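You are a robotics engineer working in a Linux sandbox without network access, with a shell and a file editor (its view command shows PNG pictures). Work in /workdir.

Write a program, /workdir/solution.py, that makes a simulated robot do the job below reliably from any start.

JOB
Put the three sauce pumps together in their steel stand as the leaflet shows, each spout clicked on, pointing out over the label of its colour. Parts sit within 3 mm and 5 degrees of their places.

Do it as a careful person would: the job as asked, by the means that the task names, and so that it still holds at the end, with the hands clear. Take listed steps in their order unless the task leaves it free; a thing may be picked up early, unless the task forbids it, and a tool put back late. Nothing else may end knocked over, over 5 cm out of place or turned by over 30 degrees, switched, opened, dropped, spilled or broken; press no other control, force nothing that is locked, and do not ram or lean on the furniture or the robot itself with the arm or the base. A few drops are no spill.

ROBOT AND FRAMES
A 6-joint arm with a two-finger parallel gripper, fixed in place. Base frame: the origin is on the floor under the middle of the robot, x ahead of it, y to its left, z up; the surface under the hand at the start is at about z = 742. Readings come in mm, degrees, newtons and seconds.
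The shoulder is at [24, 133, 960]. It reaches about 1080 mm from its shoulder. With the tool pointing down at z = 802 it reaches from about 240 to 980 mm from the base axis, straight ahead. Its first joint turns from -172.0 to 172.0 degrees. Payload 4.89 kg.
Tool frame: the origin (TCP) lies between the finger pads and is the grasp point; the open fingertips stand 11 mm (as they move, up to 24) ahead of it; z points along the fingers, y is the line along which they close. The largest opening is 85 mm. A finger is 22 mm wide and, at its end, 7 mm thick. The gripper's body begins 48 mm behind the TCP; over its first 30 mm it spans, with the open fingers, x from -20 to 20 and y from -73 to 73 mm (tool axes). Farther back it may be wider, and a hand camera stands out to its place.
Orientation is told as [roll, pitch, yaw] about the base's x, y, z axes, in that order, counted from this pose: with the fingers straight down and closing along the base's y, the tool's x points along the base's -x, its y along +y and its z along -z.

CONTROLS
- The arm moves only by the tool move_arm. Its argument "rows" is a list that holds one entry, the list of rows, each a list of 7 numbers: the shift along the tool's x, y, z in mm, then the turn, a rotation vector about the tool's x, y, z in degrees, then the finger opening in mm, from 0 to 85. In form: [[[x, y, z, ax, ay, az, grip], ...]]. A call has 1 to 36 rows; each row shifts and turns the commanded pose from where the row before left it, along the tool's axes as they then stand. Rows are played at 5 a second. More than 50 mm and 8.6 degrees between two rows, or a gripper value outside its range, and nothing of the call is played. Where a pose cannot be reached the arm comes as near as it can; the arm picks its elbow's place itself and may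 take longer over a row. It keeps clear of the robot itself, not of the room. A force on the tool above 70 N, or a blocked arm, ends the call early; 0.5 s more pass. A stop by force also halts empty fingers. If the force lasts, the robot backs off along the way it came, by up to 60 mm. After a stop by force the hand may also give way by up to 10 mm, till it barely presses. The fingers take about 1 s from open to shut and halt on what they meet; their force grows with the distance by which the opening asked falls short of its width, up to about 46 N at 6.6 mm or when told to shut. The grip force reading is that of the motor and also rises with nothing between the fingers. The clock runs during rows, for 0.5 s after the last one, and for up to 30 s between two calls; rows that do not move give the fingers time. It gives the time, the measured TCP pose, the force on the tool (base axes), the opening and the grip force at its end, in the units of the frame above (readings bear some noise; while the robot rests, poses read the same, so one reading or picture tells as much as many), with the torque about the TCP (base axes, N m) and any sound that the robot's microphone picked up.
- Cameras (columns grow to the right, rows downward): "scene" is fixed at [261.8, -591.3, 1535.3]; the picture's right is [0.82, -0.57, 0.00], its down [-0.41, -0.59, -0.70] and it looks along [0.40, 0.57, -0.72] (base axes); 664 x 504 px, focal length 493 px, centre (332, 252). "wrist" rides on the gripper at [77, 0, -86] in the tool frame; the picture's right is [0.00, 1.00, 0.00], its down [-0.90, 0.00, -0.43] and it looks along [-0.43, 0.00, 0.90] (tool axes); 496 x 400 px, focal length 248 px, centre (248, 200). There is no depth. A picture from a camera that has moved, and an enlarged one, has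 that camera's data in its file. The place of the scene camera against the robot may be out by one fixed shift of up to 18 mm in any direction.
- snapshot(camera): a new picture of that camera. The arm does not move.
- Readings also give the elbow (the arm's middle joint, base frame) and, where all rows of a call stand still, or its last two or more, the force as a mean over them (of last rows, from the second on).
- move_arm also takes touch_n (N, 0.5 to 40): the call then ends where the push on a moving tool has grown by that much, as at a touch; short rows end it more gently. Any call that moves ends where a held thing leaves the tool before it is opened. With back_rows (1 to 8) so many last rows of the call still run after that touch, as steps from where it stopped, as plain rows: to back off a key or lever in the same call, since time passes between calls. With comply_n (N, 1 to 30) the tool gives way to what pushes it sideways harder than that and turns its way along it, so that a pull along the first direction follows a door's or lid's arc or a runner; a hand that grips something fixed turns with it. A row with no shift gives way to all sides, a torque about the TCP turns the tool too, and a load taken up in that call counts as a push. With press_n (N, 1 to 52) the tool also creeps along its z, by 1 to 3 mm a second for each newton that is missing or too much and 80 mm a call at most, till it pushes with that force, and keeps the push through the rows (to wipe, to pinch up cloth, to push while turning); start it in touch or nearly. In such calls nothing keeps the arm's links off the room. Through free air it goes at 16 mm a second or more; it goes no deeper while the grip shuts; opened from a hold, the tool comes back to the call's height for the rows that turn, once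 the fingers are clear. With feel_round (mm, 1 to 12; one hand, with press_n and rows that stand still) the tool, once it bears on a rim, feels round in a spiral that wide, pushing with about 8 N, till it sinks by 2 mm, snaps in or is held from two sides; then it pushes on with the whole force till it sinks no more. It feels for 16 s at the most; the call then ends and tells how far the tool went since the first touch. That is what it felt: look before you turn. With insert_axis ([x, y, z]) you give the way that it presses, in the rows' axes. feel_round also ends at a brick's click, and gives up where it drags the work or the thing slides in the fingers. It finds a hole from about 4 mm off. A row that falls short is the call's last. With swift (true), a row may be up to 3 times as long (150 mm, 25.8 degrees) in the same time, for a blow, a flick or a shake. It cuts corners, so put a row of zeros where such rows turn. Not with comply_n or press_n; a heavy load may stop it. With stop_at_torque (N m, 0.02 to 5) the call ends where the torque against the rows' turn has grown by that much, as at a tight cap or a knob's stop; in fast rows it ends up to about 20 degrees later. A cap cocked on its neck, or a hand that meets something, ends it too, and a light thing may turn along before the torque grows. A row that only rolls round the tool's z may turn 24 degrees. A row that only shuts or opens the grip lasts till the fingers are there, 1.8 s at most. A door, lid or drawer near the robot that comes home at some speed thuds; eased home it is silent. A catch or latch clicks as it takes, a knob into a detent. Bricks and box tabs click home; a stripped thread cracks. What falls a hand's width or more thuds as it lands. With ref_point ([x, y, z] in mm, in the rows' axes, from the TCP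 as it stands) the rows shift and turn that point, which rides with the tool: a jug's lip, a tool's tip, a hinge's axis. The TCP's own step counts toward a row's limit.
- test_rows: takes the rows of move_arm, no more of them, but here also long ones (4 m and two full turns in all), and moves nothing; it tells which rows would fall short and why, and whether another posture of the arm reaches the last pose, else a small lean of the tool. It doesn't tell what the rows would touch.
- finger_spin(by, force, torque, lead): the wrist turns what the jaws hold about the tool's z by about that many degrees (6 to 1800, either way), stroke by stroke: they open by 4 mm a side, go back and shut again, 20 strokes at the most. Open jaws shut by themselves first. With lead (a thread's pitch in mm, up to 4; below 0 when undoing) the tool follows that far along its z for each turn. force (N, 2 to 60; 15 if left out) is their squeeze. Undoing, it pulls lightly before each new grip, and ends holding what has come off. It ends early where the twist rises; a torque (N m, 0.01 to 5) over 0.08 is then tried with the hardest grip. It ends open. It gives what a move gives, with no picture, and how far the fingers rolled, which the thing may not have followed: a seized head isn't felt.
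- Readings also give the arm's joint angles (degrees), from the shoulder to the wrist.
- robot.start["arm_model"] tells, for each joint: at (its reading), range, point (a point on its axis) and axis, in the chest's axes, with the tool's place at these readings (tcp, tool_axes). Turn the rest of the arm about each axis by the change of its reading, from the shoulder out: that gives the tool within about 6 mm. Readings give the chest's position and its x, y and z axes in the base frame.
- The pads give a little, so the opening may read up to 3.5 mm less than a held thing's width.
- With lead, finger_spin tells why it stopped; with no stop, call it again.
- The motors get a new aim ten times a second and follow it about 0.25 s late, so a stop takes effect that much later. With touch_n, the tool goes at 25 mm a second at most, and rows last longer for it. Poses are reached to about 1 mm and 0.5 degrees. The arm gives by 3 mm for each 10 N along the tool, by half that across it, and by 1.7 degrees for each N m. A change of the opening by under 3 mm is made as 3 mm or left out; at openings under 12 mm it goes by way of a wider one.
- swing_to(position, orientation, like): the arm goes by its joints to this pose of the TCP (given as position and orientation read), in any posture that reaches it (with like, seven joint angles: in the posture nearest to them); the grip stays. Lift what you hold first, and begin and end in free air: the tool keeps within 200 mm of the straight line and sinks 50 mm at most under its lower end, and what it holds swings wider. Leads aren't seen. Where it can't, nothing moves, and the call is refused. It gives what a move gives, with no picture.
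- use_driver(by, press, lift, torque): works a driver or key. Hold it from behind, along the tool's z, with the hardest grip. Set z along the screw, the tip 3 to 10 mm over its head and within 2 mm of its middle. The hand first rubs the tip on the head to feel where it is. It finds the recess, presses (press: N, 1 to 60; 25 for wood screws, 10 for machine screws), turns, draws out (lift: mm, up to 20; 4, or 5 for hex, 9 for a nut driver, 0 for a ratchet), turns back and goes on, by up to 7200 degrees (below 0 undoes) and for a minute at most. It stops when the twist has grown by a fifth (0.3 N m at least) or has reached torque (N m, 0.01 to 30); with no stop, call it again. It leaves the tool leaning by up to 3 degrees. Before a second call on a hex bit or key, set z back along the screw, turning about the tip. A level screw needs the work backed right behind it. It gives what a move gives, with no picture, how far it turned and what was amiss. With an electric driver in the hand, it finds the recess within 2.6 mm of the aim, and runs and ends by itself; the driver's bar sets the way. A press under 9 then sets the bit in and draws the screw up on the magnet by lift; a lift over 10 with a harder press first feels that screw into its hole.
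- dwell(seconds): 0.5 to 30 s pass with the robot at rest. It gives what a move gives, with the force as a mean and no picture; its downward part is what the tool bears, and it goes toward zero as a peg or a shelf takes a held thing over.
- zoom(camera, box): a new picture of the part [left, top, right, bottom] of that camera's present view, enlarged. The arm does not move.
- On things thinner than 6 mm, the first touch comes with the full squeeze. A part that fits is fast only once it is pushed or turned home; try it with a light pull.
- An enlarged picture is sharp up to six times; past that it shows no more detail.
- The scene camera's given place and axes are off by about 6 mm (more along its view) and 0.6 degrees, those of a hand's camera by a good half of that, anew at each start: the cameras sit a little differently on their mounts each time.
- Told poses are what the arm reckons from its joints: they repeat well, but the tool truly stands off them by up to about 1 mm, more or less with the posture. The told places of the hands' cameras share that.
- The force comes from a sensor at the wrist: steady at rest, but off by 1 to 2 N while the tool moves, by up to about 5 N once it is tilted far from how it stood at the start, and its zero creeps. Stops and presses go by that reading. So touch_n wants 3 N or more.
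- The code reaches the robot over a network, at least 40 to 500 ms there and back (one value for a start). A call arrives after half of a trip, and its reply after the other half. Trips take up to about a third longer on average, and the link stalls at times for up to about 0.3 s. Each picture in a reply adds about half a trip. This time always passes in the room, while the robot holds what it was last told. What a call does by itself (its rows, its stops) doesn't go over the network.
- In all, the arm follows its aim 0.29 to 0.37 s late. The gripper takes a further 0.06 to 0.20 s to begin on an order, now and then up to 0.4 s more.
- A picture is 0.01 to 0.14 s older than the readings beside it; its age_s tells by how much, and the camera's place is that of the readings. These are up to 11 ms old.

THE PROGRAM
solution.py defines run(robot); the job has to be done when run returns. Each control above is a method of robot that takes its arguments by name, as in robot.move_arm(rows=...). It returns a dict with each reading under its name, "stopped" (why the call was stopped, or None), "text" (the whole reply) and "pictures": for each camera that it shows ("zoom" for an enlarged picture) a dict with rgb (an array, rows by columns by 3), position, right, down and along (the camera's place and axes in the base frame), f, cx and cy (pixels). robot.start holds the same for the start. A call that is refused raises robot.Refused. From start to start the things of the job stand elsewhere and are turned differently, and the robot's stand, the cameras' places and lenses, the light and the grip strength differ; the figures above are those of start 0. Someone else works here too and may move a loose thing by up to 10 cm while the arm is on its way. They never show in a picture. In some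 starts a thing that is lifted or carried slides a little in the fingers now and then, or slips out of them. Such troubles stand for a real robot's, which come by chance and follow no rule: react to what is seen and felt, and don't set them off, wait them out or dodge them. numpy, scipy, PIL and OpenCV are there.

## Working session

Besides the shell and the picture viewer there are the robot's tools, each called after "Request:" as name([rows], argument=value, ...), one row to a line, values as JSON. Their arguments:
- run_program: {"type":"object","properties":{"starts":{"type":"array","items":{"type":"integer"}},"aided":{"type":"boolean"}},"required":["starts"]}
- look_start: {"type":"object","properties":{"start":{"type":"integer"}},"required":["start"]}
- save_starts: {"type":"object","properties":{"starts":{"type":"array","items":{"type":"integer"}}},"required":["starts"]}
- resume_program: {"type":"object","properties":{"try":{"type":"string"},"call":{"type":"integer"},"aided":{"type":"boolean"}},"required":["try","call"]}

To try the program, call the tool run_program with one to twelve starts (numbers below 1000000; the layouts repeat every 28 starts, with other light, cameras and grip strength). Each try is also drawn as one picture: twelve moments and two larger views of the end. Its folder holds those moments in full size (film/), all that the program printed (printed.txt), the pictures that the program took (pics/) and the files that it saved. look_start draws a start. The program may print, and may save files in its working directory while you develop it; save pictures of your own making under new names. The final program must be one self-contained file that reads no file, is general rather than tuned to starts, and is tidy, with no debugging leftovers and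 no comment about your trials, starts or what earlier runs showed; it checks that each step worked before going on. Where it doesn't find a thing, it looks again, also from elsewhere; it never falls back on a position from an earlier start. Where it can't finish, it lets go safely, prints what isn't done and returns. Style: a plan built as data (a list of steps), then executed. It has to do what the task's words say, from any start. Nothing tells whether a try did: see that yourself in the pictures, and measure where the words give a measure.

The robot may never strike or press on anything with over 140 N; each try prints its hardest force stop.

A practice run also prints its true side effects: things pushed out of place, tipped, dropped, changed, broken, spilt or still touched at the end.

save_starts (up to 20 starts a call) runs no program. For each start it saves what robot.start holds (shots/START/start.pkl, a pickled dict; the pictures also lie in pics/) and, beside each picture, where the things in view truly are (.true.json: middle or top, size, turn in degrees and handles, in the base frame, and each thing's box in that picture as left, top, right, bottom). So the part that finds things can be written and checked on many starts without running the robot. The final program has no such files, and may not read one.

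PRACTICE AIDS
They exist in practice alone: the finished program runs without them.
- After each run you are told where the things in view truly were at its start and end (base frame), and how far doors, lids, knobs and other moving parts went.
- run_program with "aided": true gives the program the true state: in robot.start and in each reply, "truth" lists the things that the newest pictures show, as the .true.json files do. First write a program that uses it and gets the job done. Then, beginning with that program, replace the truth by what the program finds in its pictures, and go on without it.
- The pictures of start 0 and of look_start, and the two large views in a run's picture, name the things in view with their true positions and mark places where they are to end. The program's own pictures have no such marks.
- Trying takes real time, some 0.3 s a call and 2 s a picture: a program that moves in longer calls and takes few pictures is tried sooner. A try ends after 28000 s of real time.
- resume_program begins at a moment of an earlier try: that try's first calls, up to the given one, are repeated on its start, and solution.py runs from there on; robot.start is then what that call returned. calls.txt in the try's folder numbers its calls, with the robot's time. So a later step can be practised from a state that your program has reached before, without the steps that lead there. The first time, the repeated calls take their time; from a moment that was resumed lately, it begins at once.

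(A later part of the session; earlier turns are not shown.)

Request:
run_program(starts=[133,138,139,140,141,142,143,144,145,146,147,148])

```text
start 133: the program ran to its end; ended at 3186 s after 665 calls; force stops 0; side effects: none; picture: runs/049_start133/film.png
truly, at the start (base frame, mm): sauce pump stand middle [665.0, -50.0, 766.0], turned -90.0 degrees; sauce pot middle [788.0, 156.0, 786.0], turned -177.0 degrees; pump lid middle [492.0, -24.0, 753.0], turned -40.0 degrees; pump barrel middle [940.0, -417.0, 756.0], turned -101.0 degrees; pump plunger middle [713.0, -298.0, 798.0], turned -93.0 degrees; sauce pot middle [896.0, 265.0, 786.0], turned -92.0 degrees; pump lid middle [495.0, 270.0, 753.0], turned 94.0 degrees; pump barrel middle [798.0, 10.0, 796.0], turned -11.0 degrees; pump plunger middle [775.0, -301.0, 798.0], turned -93.0 degrees; sauce pot middle [780.0, 425.0, 786.0], turned 1.0 degrees; pump lid middle [739.0, 273.0, 755.0], turned -94.0 degrees; pump barrel middle [825.0, -50.0, 796.0], turned 113.0 degrees; pump plunger middle [837.0, -305.0, 798.0], turned -93.0 degrees; red spout middle [503.0, -144.0, 754.0], turned 30.0 degrees; yellow spout middle [436.0, -321.0, 754.0], turned -3.0 degrees; brown spout middle [625.0, -273.0, 755.0], turned -89.0 degrees
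truly, at the end (base frame, mm): sauce pump stand middle [665.0, -50.0, 766.0], turned -90.0 degrees; sauce pot middle [664.0, -136.0, 794.0], turned -90.0 degrees; pump lid middle [664.0, -50.0, 846.0], turned -90.0 degrees; pump barrel middle [940.0, -417.0, 756.0], turned -101.0 degrees; pump plunger middle [713.0, -298.0, 798.0], turned -93.0 degrees; sauce pot middle [665.0, 36.0, 794.0], turned -90.0 degrees; pump lid middle [665.0, -136.0, 846.0], turned -90.0 degrees; pump barrel middle [642.0, -50.0, 819.0], turned -11.0 degrees; pump plunger middle [775.0, -301.0, 798.0], turned -93.0 degrees; sauce pot middle [664.0, -51.0, 794.0], turned -90.0 degrees; pump lid middle [665.0, 36.0, 846.0], turned -90.0 degrees; pump barrel middle [642.0, 36.0, 819.0], turned 129.0 degrees; pump plunger middle [837.0, -305.0, 798.0], turned -93.0 degrees; red spout middle [503.0, -144.0, 754.0], turned 30.0 degrees; yellow spout middle [436.0, -321.0, 754.0], turned -3.0 degrees; brown spout middle [625.0, -273.0, 755.0], turned -89.0 degrees
0.28, True)
SEARCH barrel [ 771. -400.  757.] 0.3 (array([ 749., -400.,  757.]), 87, 0.32, False)
SEARCH barrel [ 716. -400.  757.] 0.28 (array([ 706., -400.,  757.]), 87, 0.34, False)
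MOVED barrel 0.17
SEARCH barrel [ 699. -271.  782.] 0.37 (array([ 737., -310.,  791.]), 92, 0.46, True)
SEARCH barrel [ 755. -400.  757.] 0.3 (array([ 748., -400.,  757.]), 87, 0.33, False)
SEARCH barrel [ 680. -400.  757.] 0.29 (array([ 661., -400.,  757.]), 87, 0.35, False)
Trouble (fit the barrel of pump 3): the barrel doesn't stay where it is seen.
Not done: fit the barrel of pump 3; fit the plunger of pump 1; fit the plunger of pump 2; fit the plunger of pump 3; fit the spout of pump 1; fit the spout of p
 309

start 138: the program ran to its end; ended at 751 s after 335 calls; force stops 0; side effects: none; picture: runs/049_start138/film.png
truly, at the start (base frame, mm): sauce pump stand middle [619.0, 21.0, 766.0], turned -87.0 degrees; sauce pot middle [778.0, 177.0, 786.0], turned 178.0 degrees; pump lid middle [467.0, 153.0, 754.0], turned -114.0 degrees; pump barrel middle [483.0, -34.0, 794.0], turned 111.0 degrees; pump plunger middle [651.0, -291.0, 798.0], turned -96.0 degrees; sauce pot middle [859.0, 308.0, 786.0], turned -77.0 degrees; pump lid middle [621.0, 312.0, 755.0], turned -103.0 degrees; pump barrel middle [797.0, -98.0, 796.0], turned -119.0 degrees; pump plunger middle [713.0, -298.0, 798.0], turned -96.0 degrees; sauce pot middle [730.0, 487.0, 786.0], turned 167.0 degrees; pump lid middle [543.0, 456.0, 755.0], turned 158.0 degrees; pump barrel middle [742.0, 69.0, 796.0], turned -136.0 degrees; pump plunger middle [774.0, -304.0, 798.0], turned -96.0 degrees; red spout middle [449.0, -250.0, 754.0], turned 88.0 degrees; yellow spout middle [389.0, -360.0, 754.0], turned -110.0 degrees; brown spout middle [520.0, -177.0, 755.0], turned -121.0 degrees
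truly, at the end (base frame, mm): sauce pump stand middle [619.0, 21.0, 766.0], turned -87.0 degrees; sauce pot middle [624.0, -66.0, 794.0], turned 93.0 degrees; pump lid middle [614.0, 106.0, 846.0], turned -87.0 degrees; pump barrel middle [597.0, 18.0, 819.0], turned 116.0 degrees; pump plunger middle [602.0, -67.0, 866.0], turned -86.0 degrees; sauce pot middle [615.0, 106.0, 794.0], turned -87.0 degrees; pump lid middle [619.0, 20.0, 846.0], turned -87.0 degrees; pump barrel middle [592.0, 105.0, 819.0], turned -101.0 degrees; pump plunger middle [592.0, 105.0, 867.0], turned -57.0 degrees; sauce pot middle [619.0, 20.0, 794.0], turned 93.0 degrees; pump lid middle [624.0, -66.0, 846.0], turned -87.0 degrees; pump barrel middle [601.0, -67.0, 819.0], turned -164.0 degrees; pump plunger middle [597.0, 19.0, 866.0], turned -72.0 degrees; red spout middle [570.0, 103.0, 922.0], turned -87.0 degrees; yellow spout middle [575.0, 18.0, 922.0], turned -87.0 degrees; brown spout middle [579.0, -68.0, 922.0], turned -88.0 degrees
SEARCH brown spout [ 575. -172.  755.] 0.74 (array([ 575., -172.,  755.]), 0, 0.76, False)
All three pumps are together.
 280

start 139: the program ran to its end; ended at 732 s after 307 calls; force stops 0; side effects: none; picture: runs/049_start139/film.png
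truly, at the start (base frame, mm): sauce pump stand middle [576.0, -15.0, 766.0], turned -96.0 degrees; sauce pot middle [721.0, 150.0, 786.0], turned -25.0 degrees; pump lid middle [582.0, 202.0, 755.0], turned -94.0 degrees; pump barrel middle [741.0, 3.0, 796.0], turned 178.0 degrees; pump plunger middle [614.0, -312.0, 798.0], turned -77.0 degrees; sauce pot middle [677.0, 298.0, 786.0], turned 86.0 degrees; pump lid middle [631.0, 400.0, 755.0], turned 79.0 degrees; pump barrel middle [733.0, -103.0, 796.0], turned 177.0 degrees; pump plunger middle [675.0, -298.0, 798.0], turned -77.0 degrees; sauce pot middle [867.0, 377.0, 785.0], turned 100.0 degrees; pump lid middle [475.0, 327.0, 755.0], turned 93.0 degrees; pump barrel middle [752.0, -161.0, 796.0], turned -179.0 degrees; pump plunger middle [735.0, -284.0, 798.0], turned -77.0 degrees; red spout middle [403.0, -217.0, 754.0], turned -105.0 degrees; yellow spout middle [443.0, -303.0, 755.0], turned -108.0 degrees; brown spout middle [425.0, -23.0, 754.0], turned -95.0 degrees
truly, at the end (base frame, mm): sauce pump stand middle [576.0, -15.0, 766.0], turned -96.0 degrees; sauce pot middle [575.0, -14.0, 794.0], turned -96.0 degrees; pump lid middle [583.0, 71.0, 846.0], turned -96.0 degrees; pump barrel middle [561.0, 73.0, 819.0], turned -173.0 degrees; pump plunger middle [554.0, -12.0, 866.0], turned -63.0 degrees; sauce pot middle [584.0, 71.0, 794.0], turned 84.0 degrees; pump lid middle [575.0, -14.0, 846.0], turned -96.0 degrees; pump barrel middle [554.0, -12.0, 819.0], turned -173.0 degrees; pump plunger middle [545.0, -98.0, 866.0], turned -66.0 degrees; sauce pot middle [567.0, -101.0, 794.0], turned 84.0 degrees; pump lid middle [567.0, -101.0, 846.0], turned -96.0 degrees; pump barrel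 middle [544.0, -98.0, 819.0], turned -166.0 degrees; pump plunger middle [561.0, 73.0, 866.0], turned -66.0 degrees; red spout middle [539.0, 75.0, 922.0], turned -96.0 degrees; yellow spout middle [532.0, -10.0, 922.0], turned -95.0 degrees; brown spout middle [523.0, -96.0, 922.0], turned -96.0 degrees
Trouble (fit the lid of pump 1): the lid slipped out of the fingers.
SEARCH lid [574. 200. 755.] 0.75 (array([574., 200., 755.]), 0, 0.72, False)
All three pumps are together.
 243

start 140: the program ran to its end; ended at 651 s after 299 calls; force stops 0; side effects: none; picture: runs/049_start140/film.png
truly, at the start (base frame, mm): sauce pump stand middle [559.0, 19.0, 766.0], turned -86.0 degrees; sauce pot middle [713.0, 74.0, 786.0], turned 150.0 degrees; pump lid middle [545.0, 210.0, 755.0], turned -92.0 degrees; pump barrel middle [856.0, -281.0, 794.0], turned 102.0 degrees; pump plunger middle [613.0, -276.0, 798.0], turned -90.0 degrees; sauce pot middle [689.0, 261.0, 786.0], turned 132.0 degrees; pump lid middle [461.0, 306.0, 755.0], turned -85.0 degrees; pump barrel middle [741.0, -48.0, 796.0], turned 132.0 degrees; pump plunger middle [675.0, -276.0, 798.0], turned -90.0 degrees; sauce pot middle [693.0, 453.0, 786.0], turned -100.0 degrees; pump lid middle [521.0, 464.0, 755.0], turned -18.0 degrees; pump barrel middle [816.0, -362.0, 794.0], turned -49.0 degrees; pump plunger middle [737.0, -276.0, 798.0], turned -90.0 degrees; red spout middle [428.0, -130.0, 754.0], turned -146.0 degrees; yellow spout middle [381.0, -271.0, 754.0], turned -103.0 degrees; brown spout middle [402.0, 32.0, 754.0], turned -121.0 degrees
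truly, at the end (base frame, mm): sauce pump stand middle [559.0, 19.0, 766.0], turned -86.0 degrees; sauce pot middle [559.0, 18.0, 794.0], turned 94.0 degrees; pump lid middle [564.0, -67.0, 846.0], turned -86.0 degrees; pump barrel middle [542.0, -69.0, 819.0], turned 150.0 degrees; pump plunger middle [543.0, -69.0, 866.0], turned -71.0 degrees; sauce pot middle [553.0, 104.0, 794.0], turned 94.0 degrees; pump lid middle [553.0, 104.0, 846.0], turned -86.0 degrees; pump barrel middle [530.0, 102.0, 819.0], turned 138.0 degrees; pump plunger middle [531.0, 102.0, 866.0], turned -71.0 degrees; sauce pot middle [565.0, -67.0, 794.0], turned -86.0 degrees; pump lid middle [558.0, 18.0, 846.0], turned -86.0 degrees; pump barrel middle [536.0, 17.0, 819.0], turned -29.0 degrees; pump plunger middle [536.0, 17.0, 866.0], turned -70.0 degrees; red spout middle [508.0, 102.0, 922.0], turned -88.0 degrees; yellow spout middle [514.0, 15.0, 922.0], turned -86.0 degrees; brown spout middle [520.0, -70.0, 922.0], turned -87.0 degrees
All three pumps are together.
 240

start 141: the program ran to its end; ended at 594 s after 303 calls; force stops 0; side effects: none; picture: runs/049_start141/film.png
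truly, at the start (base frame, mm): sauce pump stand middle [598.0, -248.0, 766.0], turned -90.0 degrees; sauce pot middle [654.0, 167.0, 786.0], turned 70.0 degrees; pump lid middle [572.0, -64.0, 755.0], turned -89.0 degrees; pump barrel middle [375.0, -397.0, 794.0], turned -138.0 degrees; pump plunger middle [625.0, -513.0, 798.0], turned -110.0 degrees; sauce pot middle [742.0, -37.0, 786.0], turned -39.0 degrees; pump lid middle [611.0, 27.0, 755.0], turned -88.0 degrees; pump barrel middle [883.0, -544.0, 794.0], turned 113.0 degrees; pump plunger middle [683.0, -535.0, 798.0], turned -110.0 degrees; sauce pot middle [889.0, 194.0, 785.0], turned 91.0 degrees; pump lid middle [428.0, -23.0, 753.0], turned 3.0 degrees; pump barrel middle [443.0, -202.0, 794.0], turned 131.0 degrees; pump plunger middle [741.0, -556.0, 798.0], turned -110.0 degrees; red spout middle [396.0, -293.0, 754.0], turned 102.0 degrees; yellow spout middle [502.0, -510.0, 754.0], turned 134.0 degrees; brown spout middle [735.0, -269.0, 755.0], turned -136.0 degrees
truly, at the end (base frame, mm): sauce pump stand middle [598.0, -248.0, 766.0], turned -90.0 degrees; sauce pot middle [598.0, -249.0, 794.0], turned 91.0 degrees; pump lid middle [598.0, -334.0, 846.0], turned -90.0 degrees; pump barrel middle [575.0, -248.0, 819.0], turned -121.0 degrees; pump plunger middle [575.0, -249.0, 866.0], turned -104.0 degrees; sauce pot middle [598.0, -335.0, 794.0], turned -90.0 degrees; pump lid middle [597.0, -163.0, 846.0], turned -89.0 degrees; pump barrel middle [575.0, -334.0, 819.0], turned 99.0 degrees; pump plunger middle [575.0, -163.0, 867.0], turned -89.0 degrees; sauce pot middle [597.0, -162.0, 794.0], turned 91.0 degrees; pump lid middle [598.0, -249.0, 846.0], turned -89.0 degrees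; pump barrel middle [575.0, -162.0, 819.0], turned 149.0 degrees; pump plunger middle [576.0, -335.0, 866.0], turned -104.0 degrees; red spout middle [553.0, -163.0, 922.0], turned -89.0 degrees; yellow spout middle [553.0, -249.0, 922.0], turned -90.0 degrees; brown spout middle [553.0, -335.0, 922.0], turned -90.0 degrees
All three pumps are together.
 237

start 142: the program ran to its end; ended at 1148 s after 427 calls; force stops 0; side effects: none; picture: runs/049_start142/film.png
truly, at the start (base frame, mm): sauce pump stand middle [525.0, 31.0, 766.0], turned 49.0 degrees; sauce pot middle [816.0, 189.0, 786.0], turned 71.0 degrees; pump lid middle [607.0, 264.0, 755.0], turned 113.0 degrees; pump barrel middle [724.0, -20.0, 796.0], turned -6.0 degrees; pump plunger middle [680.0, -240.0, 798.0], turned -98.0 degrees; sauce pot middle [761.0, 317.0, 786.0], turned 34.0 degrees; pump lid middle [557.0, 382.0, 755.0], turned -63.0 degrees; pump barrel middle [769.0, -102.0, 796.0], turned 38.0 degrees; pump plunger middle [742.0, -249.0, 798.0], turned -98.0 degrees; sauce pot middle [845.0, 476.0, 786.0], turned 171.0 degrees; pump lid middle [672.0, 551.0, 753.0], turned 105.0 degrees; pump barrel middle [944.0, -248.0, 756.0], turned 89.0 degrees; pump plunger middle [803.0, -258.0, 798.0], turned -98.0 degrees; red spout middle [840.0, -87.0, 755.0], turned -173.0 degrees; yellow spout middle [549.0, -236.0, 755.0], turned -37.0 degrees; brown spout middle [742.0, 59.0, 755.0], turned 89.0 degrees
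truly, at the end (base frame, mm): sauce pump stand middle [525.0, 31.0, 766.0], turned 49.0 degrees; sauce pot middle [469.0, -34.0, 793.0], turned 49.0 degrees; pump lid middle [468.0, -35.0, 845.0], turned 49.0 degrees; pump barrel middle [542.0, 16.0, 818.0], turned 0.0 degrees; pump plunger middle [541.0, 16.0, 866.0], turned -71.0 degrees; sauce pot middle [525.0, 31.0, 794.0], turned 49.0 degrees; pump lid middle [581.0, 95.0, 846.0], turned 49.0 degrees; pump barrel middle [484.0, -49.0, 818.0], turned 28.0 degrees; pump plunger middle [483.0, -49.0, 865.0], turned -84.0 degrees; sauce pot middle [582.0, 96.0, 794.0], turned -131.0 degrees; pump lid middle [525.0, 31.0, 845.0], turned 49.0 degrees; pump barrel middle [597.0, 81.0, 819.0], turned 72.0 degrees; pump plunger middle [597.0, 82.0, 866.0], turned -86.0 degrees; red spout middle [500.0, -64.0, 920.0], turned 49.0 degrees; yellow spout middle [558.0, 1.0, 921.0], turned 49.0 degrees; brown spout middle [614.0, 67.0, 922.0], turned 49.0 degrees
Trouble (fit the lid of pump 2): the lid slipped out of the fingers.
SEARCH lid [689. 577. 753.] 0.65 (array([690., 577., 753.]), 165, 0.68, False)
SEARCH lid [408. 526. 754.] 0.73 (array([409., 526., 754.]), 0, 0.83, False)
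Trouble (fit the barrel of pump 3): the barrel slipped out of the fingers.
SEARCH barrel [ 932. -233.  756.] 0.61 (array([ 932., -234.,  757.]), 87, 0.66, False)
Trouble (fit the spout of pump 2): the yellow spout slipped out of the fingers.
SEARCH yellow spout [ 548. -236.  755.] 0.78 (array([ 548., -236.,  756.]), 2, 0.74, False)
All three pumps are together.
 244

start 143: the program ran to its end; ended at 646 s after 312 calls; force stops 0; side effects: none; picture: runs/049_start143/film.png
truly, at the start (base frame, mm): sauce pump stand middle [499.0, -23.0, 766.0], turned -87.0 degrees; sauce pot middle [764.0, 57.0, 786.0], turned 175.0 degrees; pump lid middle [625.0, 219.0, 755.0], turned 12.0 degrees; pump barrel middle [817.0, -383.0, 796.0], turned -53.0 degrees; pump plunger middle [670.0, -314.0, 798.0], turned -86.0 degrees; sauce pot middle [744.0, 203.0, 786.0], turned -106.0 degrees; pump lid middle [478.0, 308.0, 754.0], turned -13.0 degrees; pump barrel middle [566.0, -203.0, 796.0], turned -94.0 degrees; pump plunger middle [732.0, -309.0, 798.0], turned -86.0 degrees; sauce pot middle [885.0, 237.0, 785.0], turned 176.0 degrees; pump lid middle [685.0, 385.0, 755.0], turned -168.0 degrees; pump barrel middle [695.0, 44.0, 796.0], turned -94.0 degrees; pump plunger middle [793.0, -305.0, 798.0], turned -86.0 degrees; red spout middle [570.0, -281.0, 755.0], turned -67.0 degrees; yellow spout middle [397.0, -345.0, 754.0], turned -115.0 degrees; brown spout middle [688.0, -66.0, 755.0], turned 122.0 degrees
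truly, at the end (base frame, mm): sauce pump stand middle [499.0, -23.0, 766.0], turned -87.0 degrees; sauce pot middle [501.0, -109.0, 794.0], turned 93.0 degrees; pump lid middle [496.0, -22.0, 845.0], turned -87.0 degrees; pump barrel middle [471.0, 61.0, 818.0], turned -35.0 degrees; pump plunger middle [471.0, 62.0, 866.0], turned -72.0 degrees; sauce pot middle [495.0, 63.0, 794.0], turned -88.0 degrees; pump lid middle [494.0, 62.0, 845.0], turned -88.0 degrees; pump barrel middle [479.0, -109.0, 818.0], turned -77.0 degrees; pump plunger middle [475.0, -24.0, 866.0], turned -87.0 degrees; sauce pot middle [498.0, -23.0, 794.0], turned 93.0 degrees; pump lid middle [501.0, -109.0, 845.0], turned -87.0 degrees; pump barrel middle [475.0, -24.0, 818.0], turned -120.0 degrees; pump plunger middle [478.0, -109.0, 865.0], turned -88.0 degrees; red spout middle [448.0, 60.0, 920.0], turned -87.0 degrees; yellow spout middle [452.0, -25.0, 920.0], turned -87.0 degrees; brown spout middle [455.0, -110.0, 920.0], turned -87.0 degrees
SHORT pot 40.1
All three pumps are together.
 239

start 144: the program ran to its end; ended at 717 s after 334 calls; force stops 0; side effects: none; picture: runs/049_start144/film.png
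truly, at the start (base frame, mm): sauce pump stand middle [608.0, -99.0, 766.0], turned -82.0 degrees; sauce pot middle [779.0, -50.0, 786.0], turned 137.0 degrees; pump lid middle [745.0, 167.0, 755.0], turned 157.0 degrees; pump barrel middle [721.0, -298.0, 800.0], turned -93.0 degrees; pump plunger middle [718.0, -360.0, 798.0], turned -93.0 degrees; sauce pot middle [695.0, 377.0, 786.0], turned -16.0 degrees; pump lid middle [399.0, 20.0, 753.0], turned -37.0 degrees; pump barrel middle [951.0, -422.0, 794.0], turned 112.0 degrees; pump plunger middle [780.0, -362.0, 798.0], turned -93.0 degrees; sauce pot middle [978.0, 202.0, 785.0], turned 157.0 degrees; pump lid middle [585.0, 337.0, 755.0], turned 174.0 degrees; pump barrel middle [852.0, -462.0, 796.0], turned -11.0 degrees; pump plunger middle [842.0, -365.0, 798.0], turned -93.0 degrees; red spout middle [607.0, -311.0, 755.0], turned 165.0 degrees; yellow spout middle [524.0, -408.0, 754.0], turned -84.0 degrees; brown spout middle [739.0, -172.0, 755.0], turned -23.0 degrees
truly, at the end (base frame, mm): sauce pump stand middle [608.0, -99.0, 766.0], turned -82.0 degrees; sauce pot middle [608.0, -98.0, 794.0], turned 98.0 degrees; pump lid middle [621.0, -183.0, 846.0], turned -81.0 degrees; pump barrel middle [574.0, -17.0, 819.0], turned -64.0 degrees; pump plunger middle [587.0, -101.0, 866.0], turned -97.0 degrees; sauce pot middle [597.0, -14.0, 794.0], turned -82.0 degrees; pump lid middle [597.0, -14.0, 846.0], turned -81.0 degrees; pump barrel middle [600.0, -187.0, 819.0], turned 104.0 degrees; pump plunger middle [600.0, -187.0, 866.0], turned -97.0 degrees; sauce pot middle [622.0, -184.0, 794.0], turned 98.0 degrees; pump lid middle [609.0, -98.0, 846.0], turned -81.0 degrees; pump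 barrel middle [587.0, -101.0, 819.0], turned 17.0 degrees; pump plunger middle [575.0, -17.0, 867.0], turned -79.0 degrees; red spout middle [553.0, -20.0, 922.0], turned -82.0 degrees; yellow spout middle [565.0, -105.0, 922.0], turned -81.0 degrees; brown spout middle [578.0, -190.0, 922.0], turned -82.0 degrees
All three pumps are together.
 242

start 145: the program ran to its end; ended at 869 s after 356 calls; force stops 0; side effects: none; picture: runs/049_start145/film.png
truly, at the start (base frame, mm): sauce pump stand middle [565.0, 0.0, 766.0], turned -90.0 degrees; sauce pot middle [714.0, 171.0, 786.0], turned 94.0 degrees; pump lid middle [408.0, 134.0, 753.0], turned -161.0 degrees; pump barrel middle [441.0, 9.0, 794.0], turned 119.0 degrees; pump plunger middle [616.0, -295.0, 798.0], turned -87.0 degrees; sauce pot middle [753.0, 275.0, 786.0], turned 85.0 degrees; pump lid middle [465.0, 260.0, 755.0], turned -68.0 degrees; pump barrel middle [700.0, 21.0, 796.0], turned -48.0 degrees; pump plunger middle [678.0, -291.0, 798.0], turned -87.0 degrees; sauce pot middle [911.0, 372.0, 785.0], turned -144.0 degrees; pump lid middle [640.0, 428.0, 755.0], turned -72.0 degrees; pump barrel middle [678.0, -128.0, 796.0], turned 69.0 degrees; pump plunger middle [740.0, -288.0, 798.0], turned -87.0 degrees; red spout middle [508.0, -215.0, 755.0], turned -65.0 degrees; yellow spout middle [487.0, -300.0, 755.0], turned -86.0 degrees; brown spout middle [384.0, -106.0, 754.0], turned 173.0 degrees
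truly, at the end (base frame, mm): sauce pump stand middle [565.0, 0.0, 766.0], turned -90.0 degrees; sauce pot middle [565.0, 85.0, 794.0], turned 90.0 degrees; pump lid middle [565.0, -86.0, 846.0], turned -90.0 degrees; pump barrel middle [542.0, 86.0, 819.0], turned 135.0 degrees; pump plunger middle [543.0, -86.0, 866.0], turned -76.0 degrees; sauce pot middle [566.0, -1.0, 794.0], turned 90.0 degrees; pump lid middle [565.0, 0.0, 846.0], turned -90.0 degrees; pump barrel middle [543.0, 0.0, 819.0], turned -48.0 degrees; pump plunger middle [543.0, 0.0, 866.0], turned -72.0 degrees; sauce pot middle [565.0, -86.0, 794.0], turned -90.0 degrees; pump lid middle [564.0, 85.0, 846.0], turned -90.0 degrees; pump barrel middle [543.0, -86.0, 819.0], turned 70.0 degrees; pump plunger middle [542.0, 86.0, 867.0], turned -58.0 degrees; red spout middle [520.0, 86.0, 922.0], turned -90.0 degrees; yellow spout middle [521.0, 0.0, 922.0], turned -90.0 degrees; brown spout middle [521.0, -86.0, 922.0], turned -90.0 degrees
Trouble (fit the pot of pump 2): the pot slipped out of the fingers.
SEARCH pot [750. 341. 768.] 0.75 (array([751., 341., 768.]), 88, 0.76, False)
DRAGGED 0.4 [731. 216. 768.] 74 [0.7 1.7 4.2] None
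SEARCH pot [726. 229. 768.] 0.82 (array([726., 229., 768.]), 88, 0.79, False)
Trouble (fit the plunger of pump 2): the plunger slipped out of the fingers.
SEARCH plunger [ 678. -292.  798.] 0.56 (array([ 678., -292.,  798.]), 0, 0.59, False)
All three pumps are together.
 243

start 146: the program ran to its end; ended at 773 s after 344 calls; force stops 0; side effects: none; picture: runs/049_start146/film.png
truly, at the start (base frame, mm): sauce pump stand middle [539.0, 32.0, 766.0], turned 157.0 degrees; sauce pot middle [744.0, 199.0, 786.0], turned -173.0 degrees; pump lid middle [582.0, 234.0, 755.0], turned -114.0 degrees; pump barrel middle [847.0, 143.0, 796.0], turned 10.0 degrees; pump plunger middle [684.0, -267.0, 798.0], turned -85.0 degrees; sauce pot middle [906.0, 342.0, 786.0], turned -78.0 degrees; pump lid middle [756.0, 351.0, 755.0], turned -87.0 degrees; pump barrel middle [954.0, -202.0, 794.0], turned -8.0 degrees; pump plunger middle [745.0, -261.0, 798.0], turned -85.0 degrees; sauce pot middle [741.0, 473.0, 786.0], turned -157.0 degrees; pump lid middle [624.0, 422.0, 755.0], turned -3.0 degrees; pump barrel middle [738.0, -109.0, 796.0], turned 170.0 degrees; pump plunger middle [807.0, -255.0, 798.0], turned -85.0 degrees; red spout middle [482.0, -194.0, 754.0], turned 21.0 degrees; yellow spout middle [574.0, -159.0, 755.0], turned -58.0 degrees; brown spout middle [750.0, 45.0, 755.0], turned -154.0 degrees
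truly, at the end (base frame, mm): sauce pump stand middle [539.0, 32.0, 766.0], turned 157.0 degrees; sauce pot middle [539.0, 32.0, 794.0], turned -23.0 degrees; pump lid middle [539.0, 33.0, 845.0], turned 157.0 degrees; pump barrel middle [625.0, 19.0, 819.0], turned 1.0 degrees; pump plunger middle [469.0, 86.0, 865.0], turned -54.0 degrees; sauce pot middle [461.0, 66.0, 793.0], turned 157.0 degrees; pump lid middle [617.0, -1.0, 846.0], turned 157.0 degrees; pump barrel middle [469.0, 86.0, 818.0], turned -62.0 degrees; pump plunger middle [547.0, 52.0, 866.0], turned -69.0 degrees; sauce pot middle [619.0, -1.0, 794.0], turned 157.0 degrees; pump lid middle [461.0, 66.0, 845.0], turned 157.0 degrees; pump barrel middle [548.0, 52.0, 818.0], turned 175.0 degrees; pump plunger middle [625.0, 19.0, 866.0], turned -65.0 degrees; red spout middle [633.0, 39.0, 922.0], turned 157.0 degrees; yellow spout middle [556.0, 72.0, 921.0], turned 157.0 degrees; brown spout middle [477.0, 106.0, 920.0], turned 157.0 degrees
SEARCH pot [793. 478. 786.] 0.84 (array([793., 478., 786.]), 0, 0.79, False)
All three pumps are together.
 241

start 147: the program ran to its end; ended at 1664 s after 565 calls; force stops 0; side effects: none; picture: runs/049_start147/film.png
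truly, at the start (base frame, mm): sauce pump stand middle [630.0, 42.0, 766.0], turned -87.0 degrees; sauce pot middle [884.0, 295.0, 786.0], turned -174.0 degrees; pump lid middle [564.0, 271.0, 755.0], turned -19.0 degrees; pump barrel middle [910.0, -401.0, 794.0], turned -164.0 degrees; pump plunger middle [688.0, -313.0, 798.0], turned -81.0 degrees; sauce pot middle [728.0, 282.0, 786.0], turned 128.0 degrees; pump lid middle [808.0, 430.0, 755.0], turned -47.0 degrees; pump barrel middle [791.0, -15.0, 796.0], turned -142.0 degrees; pump plunger middle [750.0, -304.0, 798.0], turned -81.0 degrees; sauce pot middle [667.0, 518.0, 785.0], turned -93.0 degrees; pump lid middle [560.0, 396.0, 755.0], turned -105.0 degrees; pump barrel middle [837.0, -81.0, 796.0], turned 99.0 degrees; pump plunger middle [811.0, -294.0, 798.0], turned -81.0 degrees; red spout middle [541.0, -162.0, 754.0], turned 24.0 degrees; yellow spout middle [737.0, -130.0, 755.0], turned 180.0 degrees; brown spout middle [561.0, -294.0, 755.0], turned -53.0 degrees
truly, at the end (base frame, mm): sauce pump stand middle [630.0, 42.0, 766.0], turned -87.0 degrees; sauce pot middle [633.0, -44.0, 794.0], turned 93.0 degrees; pump lid middle [633.0, -44.0, 846.0], turned -87.0 degrees; pump barrel middle [611.0, -46.0, 819.0], turned -147.0 degrees; pump plunger middle [611.0, -45.0, 866.0], turned -58.0 degrees; sauce pot middle [625.0, 127.0, 794.0], turned 92.0 degrees; pump lid middle [625.0, 128.0, 846.0], turned -88.0 degrees; pump barrel middle [607.0, 40.0, 819.0], turned -139.0 degrees; pump plunger middle [607.0, 40.0, 867.0], turned -59.0 degrees; sauce pot middle [630.0, 41.0, 794.0], turned -88.0 degrees; pump lid middle [629.0, 41.0, 846.0], turned -88.0 degrees; pump barrel middle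 [602.0, 127.0, 819.0], turned 116.0 degrees; pump plunger middle [603.0, 127.0, 867.0], turned -57.0 degrees; red spout middle [580.0, 126.0, 922.0], turned -87.0 degrees; yellow spout middle [576.0, 339.0, 753.0], turned 102.0 degrees; brown spout middle [589.0, -46.0, 922.0], turned -88.0 degrees
215. 753.] 0.21 (array([568., 187., 753.]), 86, 0.2, False)
SEARCH plunger [625. 184. 801.] 0.24 (array([623., 179., 804.]), 89, 0.25, True)
SEARCH yellow spout [577. 340. 752.] 0.64 (array([577., 340., 753.]), 91, 0.58, False)
SEARCH stand [630.  41. 766.] 0.82 (array([630.,  41., 766.]), 0, 0.79, False)
SEARCH plunger [608.  40. 868.] 0.61 (array([614.,  80., 799.]), 85, 0.4, True)
SEARCH plunger [700. 171. 781.] 0.3 (array([701., 168., 763.]), 95, 0.32, True)
SEARCH plunger [606. 208. 753.] 0.21 (array([616., 169., 804.]), 80, 0.25, True)
Trouble (fit the spout of pump 2): the plunger can't be got at.
Not done: fit the spout of pump 2; look over pump 1; look over pump 2; look over pump 3.
 267

start 148: the program ran to its end; ended at 768 s after 318 calls; force stops 0; side effects: none; picture: runs/049_start148/film.png
truly, at the start (base frame, mm): sauce pump stand middle [730.0, -51.0, 766.0], turned -93.0 degrees; sauce pot middle [874.0, 90.0, 786.0], turned -12.0 degrees; pump lid middle [528.0, 116.0, 753.0], turned -84.0 degrees; pump barrel middle [689.0, -230.0, 796.0], turned 62.0 degrees; pump plunger middle [763.0, -326.0, 798.0], turned -90.0 degrees; sauce pot middle [958.0, 292.0, 786.0], turned 98.0 degrees; pump lid middle [696.0, 263.0, 755.0], turned -94.0 degrees; pump barrel middle [864.0, -143.0, 796.0], turned 170.0 degrees; pump plunger middle [825.0, -326.0, 798.0], turned -90.0 degrees; sauce pot middle [875.0, 440.0, 785.0],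 turned -98.0 degrees; pump lid middle [631.0, 355.0, 755.0], turned -90.0 degrees; pump barrel middle [1000.0, -331.0, 794.0], turned 0.0 degrees; pump plunger middle [887.0, -326.0, 798.0], turned -90.0 degrees; red spout middle [512.0, -216.0, 754.0], turned 4.0 degrees; yellow spout middle [554.0, -366.0, 754.0], turned -91.0 degrees; brown spout middle [601.0, -66.0, 754.0], turned 138.0 degrees
truly, at the end (base frame, mm): sauce pump stand middle [730.0, -51.0, 766.0], turned -93.0 degrees; sauce pot middle [735.0, 34.0, 794.0], turned -92.0 degrees; pump lid middle [734.0, 35.0, 846.0], turned -93.0 degrees; pump barrel middle [708.0, -50.0, 819.0], turned 72.0 degrees; pump plunger middle [709.0, -50.0, 866.0], turned -78.0 degrees; sauce pot middle [726.0, -138.0, 794.0], turned 88.0 degrees; pump lid middle [725.0, -137.0, 846.0], turned -93.0 degrees; pump barrel middle [712.0, 36.0, 819.0], turned -179.0 degrees; pump plunger middle [712.0, 36.0, 866.0], turned -62.0 degrees; sauce pot middle [731.0, -51.0, 794.0], turned -93.0 degrees; pump lid middle [730.0, -51.0, 846.0], turned -93.0 degrees; pump barrel middle [704.0, -136.0, 819.0], turned 36.0 degrees; pump plunger middle [704.0, -136.0, 866.0], turned -77.0 degrees; red spout middle [689.0, 37.0, 922.0], turned -93.0 degrees; yellow spout middle [686.0, -49.0, 922.0], turned -93.0 degrees; brown spout middle [681.0, -136.0, 922.0], turned -92.0 degrees
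SEARCH lid [587. 417. 754.] 0.74 (array([587., 418., 754.]), 1, 0.8, False)
All three pumps are together.
 243
```

```bash
cd /workdir; ls runs | tail -13; grep -v "^   \(look\|round\|hand\|support\|centre\|lower\|sits\)" runs/049_start133/out.txt | sed 's/array//g' | cut -c1-250 | head -60
```

```text
048_start137
049_start133
049_start138
049_start139
049_start140
049_start141
049_start142
049_start143
049_start144
049_start145
049_start146
049_start147
049_start148
   stand 0.4 0.78 4 [-0.5  6.4  2.2  0.1  0.   0.1]
   leaflet [ 1.762e+02 -5.500e+01  0.000e+00 -0.000e+00  0.000e+00 -1.000e-01]
   parts [('stand', 0.4), ('drainer', 0.66), ('pot', 0.61), ('pot', 0.61), ('pot', 0.59), ('lid', 0.69), ('lid', 0.64), ('lid', 0.57), ('barrel', 0.6), ('barrel', 0.55), ('barrel', 0.0), ('plunger', 0.43), ('plunger', 0.39), ('plunger', 0.36), ('red 
   parts [('stand', 0.4), ('drainer', 0.66), ('pot', 0.61), ('pot', 0.61), ('pot', 0.59), ('lid', 0.69), ('lid', 0.64), ('lid', 0.57), ('barrel', 0.6), ('barrel', 0.55), ('barrel', 0.0), ('plunger', 0.43), ('plunger', 0.39), ('plunger', 0.36), ('red 
   parts [('stand', 0.4), ('drainer', 0.66), ('pot', 0.61), ('pot', 0.61), ('pot', 0.59), ('lid', 0.69), ('lid', 0.64), ('lid', 0.57), ('barrel', 0.6), ('barrel', 0.55), ('barrel', 0.0), ('plunger', 0.43), ('plunger', 0.39), ('plunger', 0.36), ('red 
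   pot [896. 264. 786.] lean 2
   pot [779. 424. 786.] lean 1
   pot [788. 155. 786.] lean 0
   lid [739. 272. 755.] lean 0
   lid [492. -25. 754.] lean 0
   lid [495. 269. 754.] lean 0
   barrel [825. -51. 796.] lean 0
   barrel [798.  10. 796.] lean 0
SEARCH barrel [ 820. -450.  766.] 0.33 (([ 824., -447.,  764.]), 78, 0.3, True)
SEARCH barrel [ 848. -345.  785.] 0.31 (([ 855., -308.,  859.]), 88, 0.26, True)
SEARCH barrel [609. -17. 805.] 0.29 (([610., -17., 796.]), 91, 0.38, True)
SEARCH barrel [ 770. -332.  780.] 0.38 (([ 770., -330.,  784.]), 56, 0.28, True)
SEARCH barrel [638. -35. 895.] 0.34 (([668.,  -9., 799.]), 87, 0.4, True)
SEARCH barrel [891. 299. 757.] 0.23 (([896., 262., 757.]), 87, 0.21, False)
Trouble (fit the barrel of pump 3): the barrel can't be got at.
SEARCH barrel [ 632. -226.  799.] 0.49 (([ 671., -225.,  757.]), 86, 0.28, False)
SEARCH barrel [888. 204. 757.] 0.22 (([896., 204., 757.]), 87, 0.2, False)
SEARCH barrel [ 720. -211.  776.] 0.28 (([ 711., -199.,  793.]), 57, 0.39, True)
SEARCH barrel [666. -96. 857.] 0.39 (([664., -89., 811.]), 90, 0.45, True)
SEARCH barrel [ 438. -268.  802.] 0.34 (([ 397., -295.,  757.]), 86, 0.25, False)
SEARCH barrel [892. 275. 757.] 0.28 (([896., 239., 757.]), 87, 0.19, False)
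Trouble (fit the barrel of pump 3): the barrel can't be got at.
SEARCH barrel [663. -86. 809.] 0.48 (([670., -93., 808.]), 91, 0.4, True)
SEARCH barrel [ 717. -197.  774.] 0.4 (([ 715., -194.,  781.]), 72, 0.37, True)
SEARCH barrel [654.  98. 755.] 0.36 (([613., 108., 796.]), 142, 0.25, True)
Trouble (fit the barrel of pump 3): the barrel can't be got at.
SEARCH barrel [ 754. -288.  806.] 0.46 (([ 773., -271.,  800.]), 44, 0.33, True)
SEARCH barrel [888. 106. 757.] 0.3 (([896., 108., 757.]), 87, 0.23, False)
SEARCH barrel [670. -91. 814.] 0.4 (([666., -88., 809.]), 89, 0.44, True)
SEARCH barrel [ 773. -345.  771.] 0.38 (([ 773., -340.,  770.]), 63, 0.26, True)
SEARCH barrel [ 496. -138.  801.] 0.37 (([ 493., -139.,  797.]), 161, 0.24, True)
SEARCH barrel [893.  43. 795.] 0.25 (([895.,  37., 796.]), 1, 0.21, False)
SEARCH barrel [ 643. -183.  858.] 0.41 (([ 672., -228.,  757.]), 87, 0.34, False)
SEARCH barrel [677. -89. 807.] 0.45 (([673., -92., 847.]), 86, 0.38, True)
SEARCH barrel [ 395. -334.  783.] 0.39 (([ 434., -294.,  795.]), 179, 0.2, False)
Trouble (fit the barrel of pump 3): the barrel can't be got at.
SEARCH barrel [ 458. -285.  785.] 0.45 (([ 438., -293.,  795.]), 2, 0.27, True)
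SEARCH barrel [ 501. -287.  756.] 0.37 (([ 493., -326.,  757.]), 86, 0.21, False)
SEARCH barrel [ 651. -423.  751.] 0.34 (([ 653., -424.,  750.]), 91, 0.36, True)
SEARCH barrel [892. 304. 757.] 0.4 (([896., 304., 757.]), 87, 0.19, False)
SEARCH barrel [ 485. -108.  795.] 0.36 (([ 454., -136.,  757.]), 86, 0.22, False)
SEARCH barrel [ 438. -268.  803.] 0.33 (([ 397., -294.,  757.]), 86, 0.23, False)
SEARCH barrel [ 496. -138.  801.] 0.37 (([ 534., -142.,  757.]), 87, 0.18, False)
SEARCH barrel [ 874. -361.  776.] 0.33 (([ 835., -346.,  771.]), 76, 0.32, True)
SEARCH barrel [ 820. -394.  765.] 0.32 (([ 780., -400.,  757.]), 87, 0.27, False)
Trouble (fit the barrel of pump 3): a barrel isn't to be seen.
SEARCH barrel [ 646. -395.  757.] 0.33 (([ 638., -400.,  757.]), 87, 0.37, False)
SEARCH barrel [ 470. -276.  793.] 0.39 (([ 431., -298.,  795.]), 179, 0.23, False)
SEARCH barrel [888.  -9. 757.] 0.27 (([896.,  19., 796.]), 0, 0.2, False)
MOVED barrel 0.2
SEARCH barrel [ 729. -400.  757.] 0.32 (([ 717., -400.,  757.]), 87, 0.31, False)
SEARCH barrel [ 657. -400.  757.] 0.31 (([ 655., -400.,  757.]), 87, 0.33, False)
SEARCH barrel [ 700. -269.  777.] 0.32 (([ 659., -290.,  857.]), 86, 0.29, True)
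SEARCH barrel [ 708. -400.  757.] 0.31 (([ 750., -400.,  757.]), 87, 0.32, False)
SEARCH barrel [ 653. -400.  757.] 0.3 (([ 691., -400.,  757.]), 87, 0.33, False)
```

```bash
cd /workdir; n=$(grep -n "yellow spout" runs/049_start147/out.txt | sed -n 2p | cut -d: -f1); tail -n +$((n-12)) runs/049_start147/out.txt | sed 's/array//g' | cut -c1-250 | grep -v "^   parts" | head -90
```

```text
   push 0.9 [ 1.1 -0.2  8. ] 
   centre [-1.3  1.2] 0.0 [ 1.1 -0.2  8. ]   centre [ 0.9 -0.8] 0.0 [ 1.4 -1.8  3.1]   centre [ 0.4 -0.7] 0.0 [0.1 0.  1.2]   centre [-0.   0.5] -0.0 [0.1 0.1 1.5]
   sits plunger 0.71 [ 0.6 -0.6  1.3] [-0.5  0.2 -0. ]
   look red spout 0.74 [-0.3  1.2 -0.1 -0.2 -0.   0.3]
   red spout [ 541. -162.  755.] lean 0
   round 0.71 [ 0.4  0.8 -0.3 -0.6  0.  -0.1]   grip 31.9 [-0.3 -0.1 -0.5 -0.3  0.2 -0.2] [ 0.  -0.7  0.3]
   hand 0.61 [-0.5  0.3  1.4  0.   1.2  0.3]
   support stand 0.79 [ 0.2  0.8 -0.1];   support plunger 0.5 [ 0.4  0.5 -0. ]; off 0.9
   lower 1.6 [-0.5 -0.6  1.9] [0.8 0. ]
   push 0.2 [1.3 0.2 7.8] heard: snap
   centre [-0.7  0.9] 0.1 [1.3 0.2 7.8]   centre [-0.4  0.7] 0.1 [ 0.9 -0.9  3.3]   centre [ 0.5 -0.4] -0.4 [ 0.9 -1.5  3.9]
   sits red spout 0.75 [-0.4 -0.8  1.2] [-0.2  0.2  0.4]
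   look yellow spout 0.8 [0.1 1.6 0.1 0.  0.  0.2]
   yellow spout [ 737. -131.  755.] lean 0
   round 0.69 [-0.1  0.1  0.1  0.   0.   0.1]   grip 31.9 [-0.4  0.2 -0.4  0.2 -0.2  0.3] [-0.3 -0.1  0.9]
Trouble (fit the spout of pump 2): the yellow spout slipped out of the fingers.
SEARCH yellow spout [ 734. -316.  788.] 0.53 (([ 735., -315.,  790.]), 1, 0.63, True)
   look yellow spout 0.75 [ 0.   1.7 -2.   1.1 -0.1 -1. ]
   yellow spout [ 735. -314.  788.] lean 0
   round 0.6 [-0.1  0.4  0.8 -1.   0.6 -0.1]   grip 31.6 [-0.1 -0.1 -0.1 -0.2 -0.2 -0. ] [-0.8 -0.8  1.2]
   hand 0.44 [-0.2  0.1 -0.1 -0.3  1.2  0.4]
   support stand 0.8 [-0.  -0.3  0.1];   support plunger 0.56 [-0.3  0.7  0. ]; off 1.8
   lower 15.0 [-0.4 -0.4  1.4] [-0.1  0.2]
SHORT spout 15.0
   hand 0.45 [-0.2  0.1 -0.2 -0.   0.2 -0.1]
   support stand 0.79 [-0.   0.2  0. ];   support plunger 0.56 [0.  0.2 0. ]; off 1.0
   lower 15.1 [ 0.1 -0.5  1.3] [-0.1  0. ]
SHORT spout 15.1
   hand 0.43 [ 0.2  0.1  0.2 -0.   0.2  0. ]
   support stand 0.81 [-0.  -0.3  0. ];   support plunger 0.58 [ 0.  -0.1  0. ]; off 0.5
   lower 14.9 [-0.1 -0.3  1.7] [ 0.3 -0.2]
SHORT spout 14.9
Trouble (fit the spout of pump 2): the yellow spout doesn't go in.
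SEARCH stand [630.  41. 766.] 0.78 (([631.,  41., 766.]), 0, 0.75, False)
SEARCH plunger [608.  40. 866.] 0.57 (([607.,  40., 868.]), 0, 0.6, True)
   sits plunger 0.72 [ 0.8 -0.8  0.8] [-0.2  0.4 -0. ]
SEARCH yellow spout [456. 344. 757.] 0.65 (([456., 341., 757.]), 2, 0.56, False)
   look yellow spout 0.73 [ 0.2 -0.1 -0.1 -0.2 -0.1 -2.4]
   yellow spout [456. 342. 757.] lean 2
   round 0.55 [-0.3  0.9 -0.2 -0.4  0.  -0.2]   grip 31.9 [-0.6 -0.2  0.2  0.2 -0.1  0.1] [ 0.3 -0.3  0.7]
   hand 0.44 [-1.2 -0.1  1.2 -0.   2.4  0.1]
   support stand 0.85 [0.1 0.3 0. ];   support plunger 0.57 [-0.2  0.8  0. ]; off 2.4
   lower 15.1 [ 0.1 -0.6  0.8] [0.3 0.2]
SHORT spout 15.1
   hand 0.42 [0.2 0.3 0.3 0.  0.5 0.1]
   support stand 0.79 [-0.5 -0.3  0.1];   support plunger 0.56 [0.1 0.2 0. ]; off 0.6
   lower 14.6 [ 0.4 -0.3  1.7] [0.2 0.4]
SHORT spout 14.6
   hand 0.42 [-0.3 -0.2 -0.3  0.1  0.1 -0.1]
   support stand 0.77 [ 0.4 -0.  -0.1];   support plunger 0.56 [-0.1  0.1  0. ]; off 0.4
   lower 14.8 [-0.2  0.1  1.1] [0.3 0.2]
SHORT spout 14.8
Trouble (fit the spout of pump 2): the yellow spout doesn't go in.
SEARCH stand [630.  41. 766.] 0.78 (([630.,  41., 766.]), 0, 0.75, False)
   look brown spout 0.7 [ 0.5  1.6 -0.1 -0.2  0.1  1.1]
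   brown spout [ 562. -294.  755.] lean 0
   round 0.62 [ 0.1  0.5 -0.1 -0.2 -0.  -0.1]   grip 31.9 [ 0.5  0.2 -0.3  0.   0.1  0.3] [-0.3 -0.5  3.6]
   hand 0.63 [-0.1  0.4 -0.4 -0.1  1.1  0.1]
   support stand 0.81 [-0.3 -0.1  0.1];   support plunger 0.6 [ 0.5  0.5 -0. ]; off 3.1
   hand 0.64 [ 0.3 -0.2  0.2  0.   0.1 -0. ]
   support stand 0.83 [-0.1 -0.2  0. ];   support plunger 0.56 [ 0.  -0.1  0. ]; off 0.6
   lower 0.7 [-0.4 -0.6  1.9] [0.6 0. ]
   push 0.5 [ 0.1 -0.7  8.2] 
   centre [-0.9  1.3] -0.2 [ 0.1 -0.7  8.2]   centre [0.1 0.2] 0.3 [ 0.  -1.1  3.6]
   sits brown spout 0.7 [ 0.2 -0.7  2.1] [ 0.4  0.4 -0.3]
   touch [-0.3 -0.3 -0.5  0.2  0.1 -0.1] [-0.6 -1.   2.1] 
   press [-0.6 -0.7  1.4] [-5.4  0.8 50.4] heard: snap
   sits brown spout 0.69 [ 0.9  0.5 -0.9] [ 0.1  0.3 -0.3]
SEARCH plunger [608.  40. 867.] 0.57 (([608.,  40., 867.]), 0, 0.5, False)
SEARCH plunger [630. -26. 848.] 0.25 (([607.,  40., 867.]), 1, 0.56, True)
SEARCH plunger [660. 163. 808.] 0.23 (([672., 189., 749.]), 94, 0.32, True)
   sits plunger 0.72 [1.1 1.1 1. ] [-0.2  0.1 -0. ]
SEARCH yellow spout [456. 344. 755.] 0.67 (([457., 342., 754.]), 175, 0.52, False)
   look yellow spout 0.67 [-0.1  0.9  0.2  0.3 -0.1  0.8]
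   yellow spout [458. 342. 754.] lean 1
   round 0.55 [ 0.   0.5  0.2  0.3 -0.3  0.4]   grip 31.9 [-0.2 -0.1 -0.5 -0.3 -0.1  0. ] [-0.1  0.2  0.7]
STOPOVER yellow spout 175 174
SLID yellow spout 0.76 [-0.3 -0.5  1.6 -0.   4.5 -0.5]
   look yellow spout 0.65 [-1.7  1.5  0.3  0.4 -0.1  2.5]
   yellow spout [456. 343. 753.] lean 45
   round 0.7 [ 0.4  0.3  0.1  0.3  0.5 -1.6]   grip 32.5 [-0.3  0.2 -0.7  0.3  0.2  0.5] [ 0.4 -0.7  1.3]
STOPOVER yellow spout 175 90
SLID yellow spout 0.77 [0.  0.  2.2 4.8 0.1 2.2]
   look yellow spout 0.46 [ 0.1  0.3  1.1 -0.4  0.1  0.1]
   yellow spout [457. 343. 752.] lean 46
   round 0.48 [-0.   0.1  1.7  1.8 -0.2  0.1]   grip 31.9 [-0.3  0.8  0.2  0.   0.4  0.2] [ 1.3 -1.   1.1]
SLID yellow spout 0.66 [-0.3  1.1 -1.2 -1.2  4.7  2.2]
   support stand 0.0 [ 0.  0. -0.];   support plunger 0.43 [ 2.7 -1.  -0. ]; off 5.5
   hand 0.68 [-0.5 -0.1  0.4 -0.7 -0.2 -0.5]
   support stand 0.0 [ 0.  0. -0.];   support plunger 0.21 [ 0.6 -0.9  0. ]; off 0.8
```

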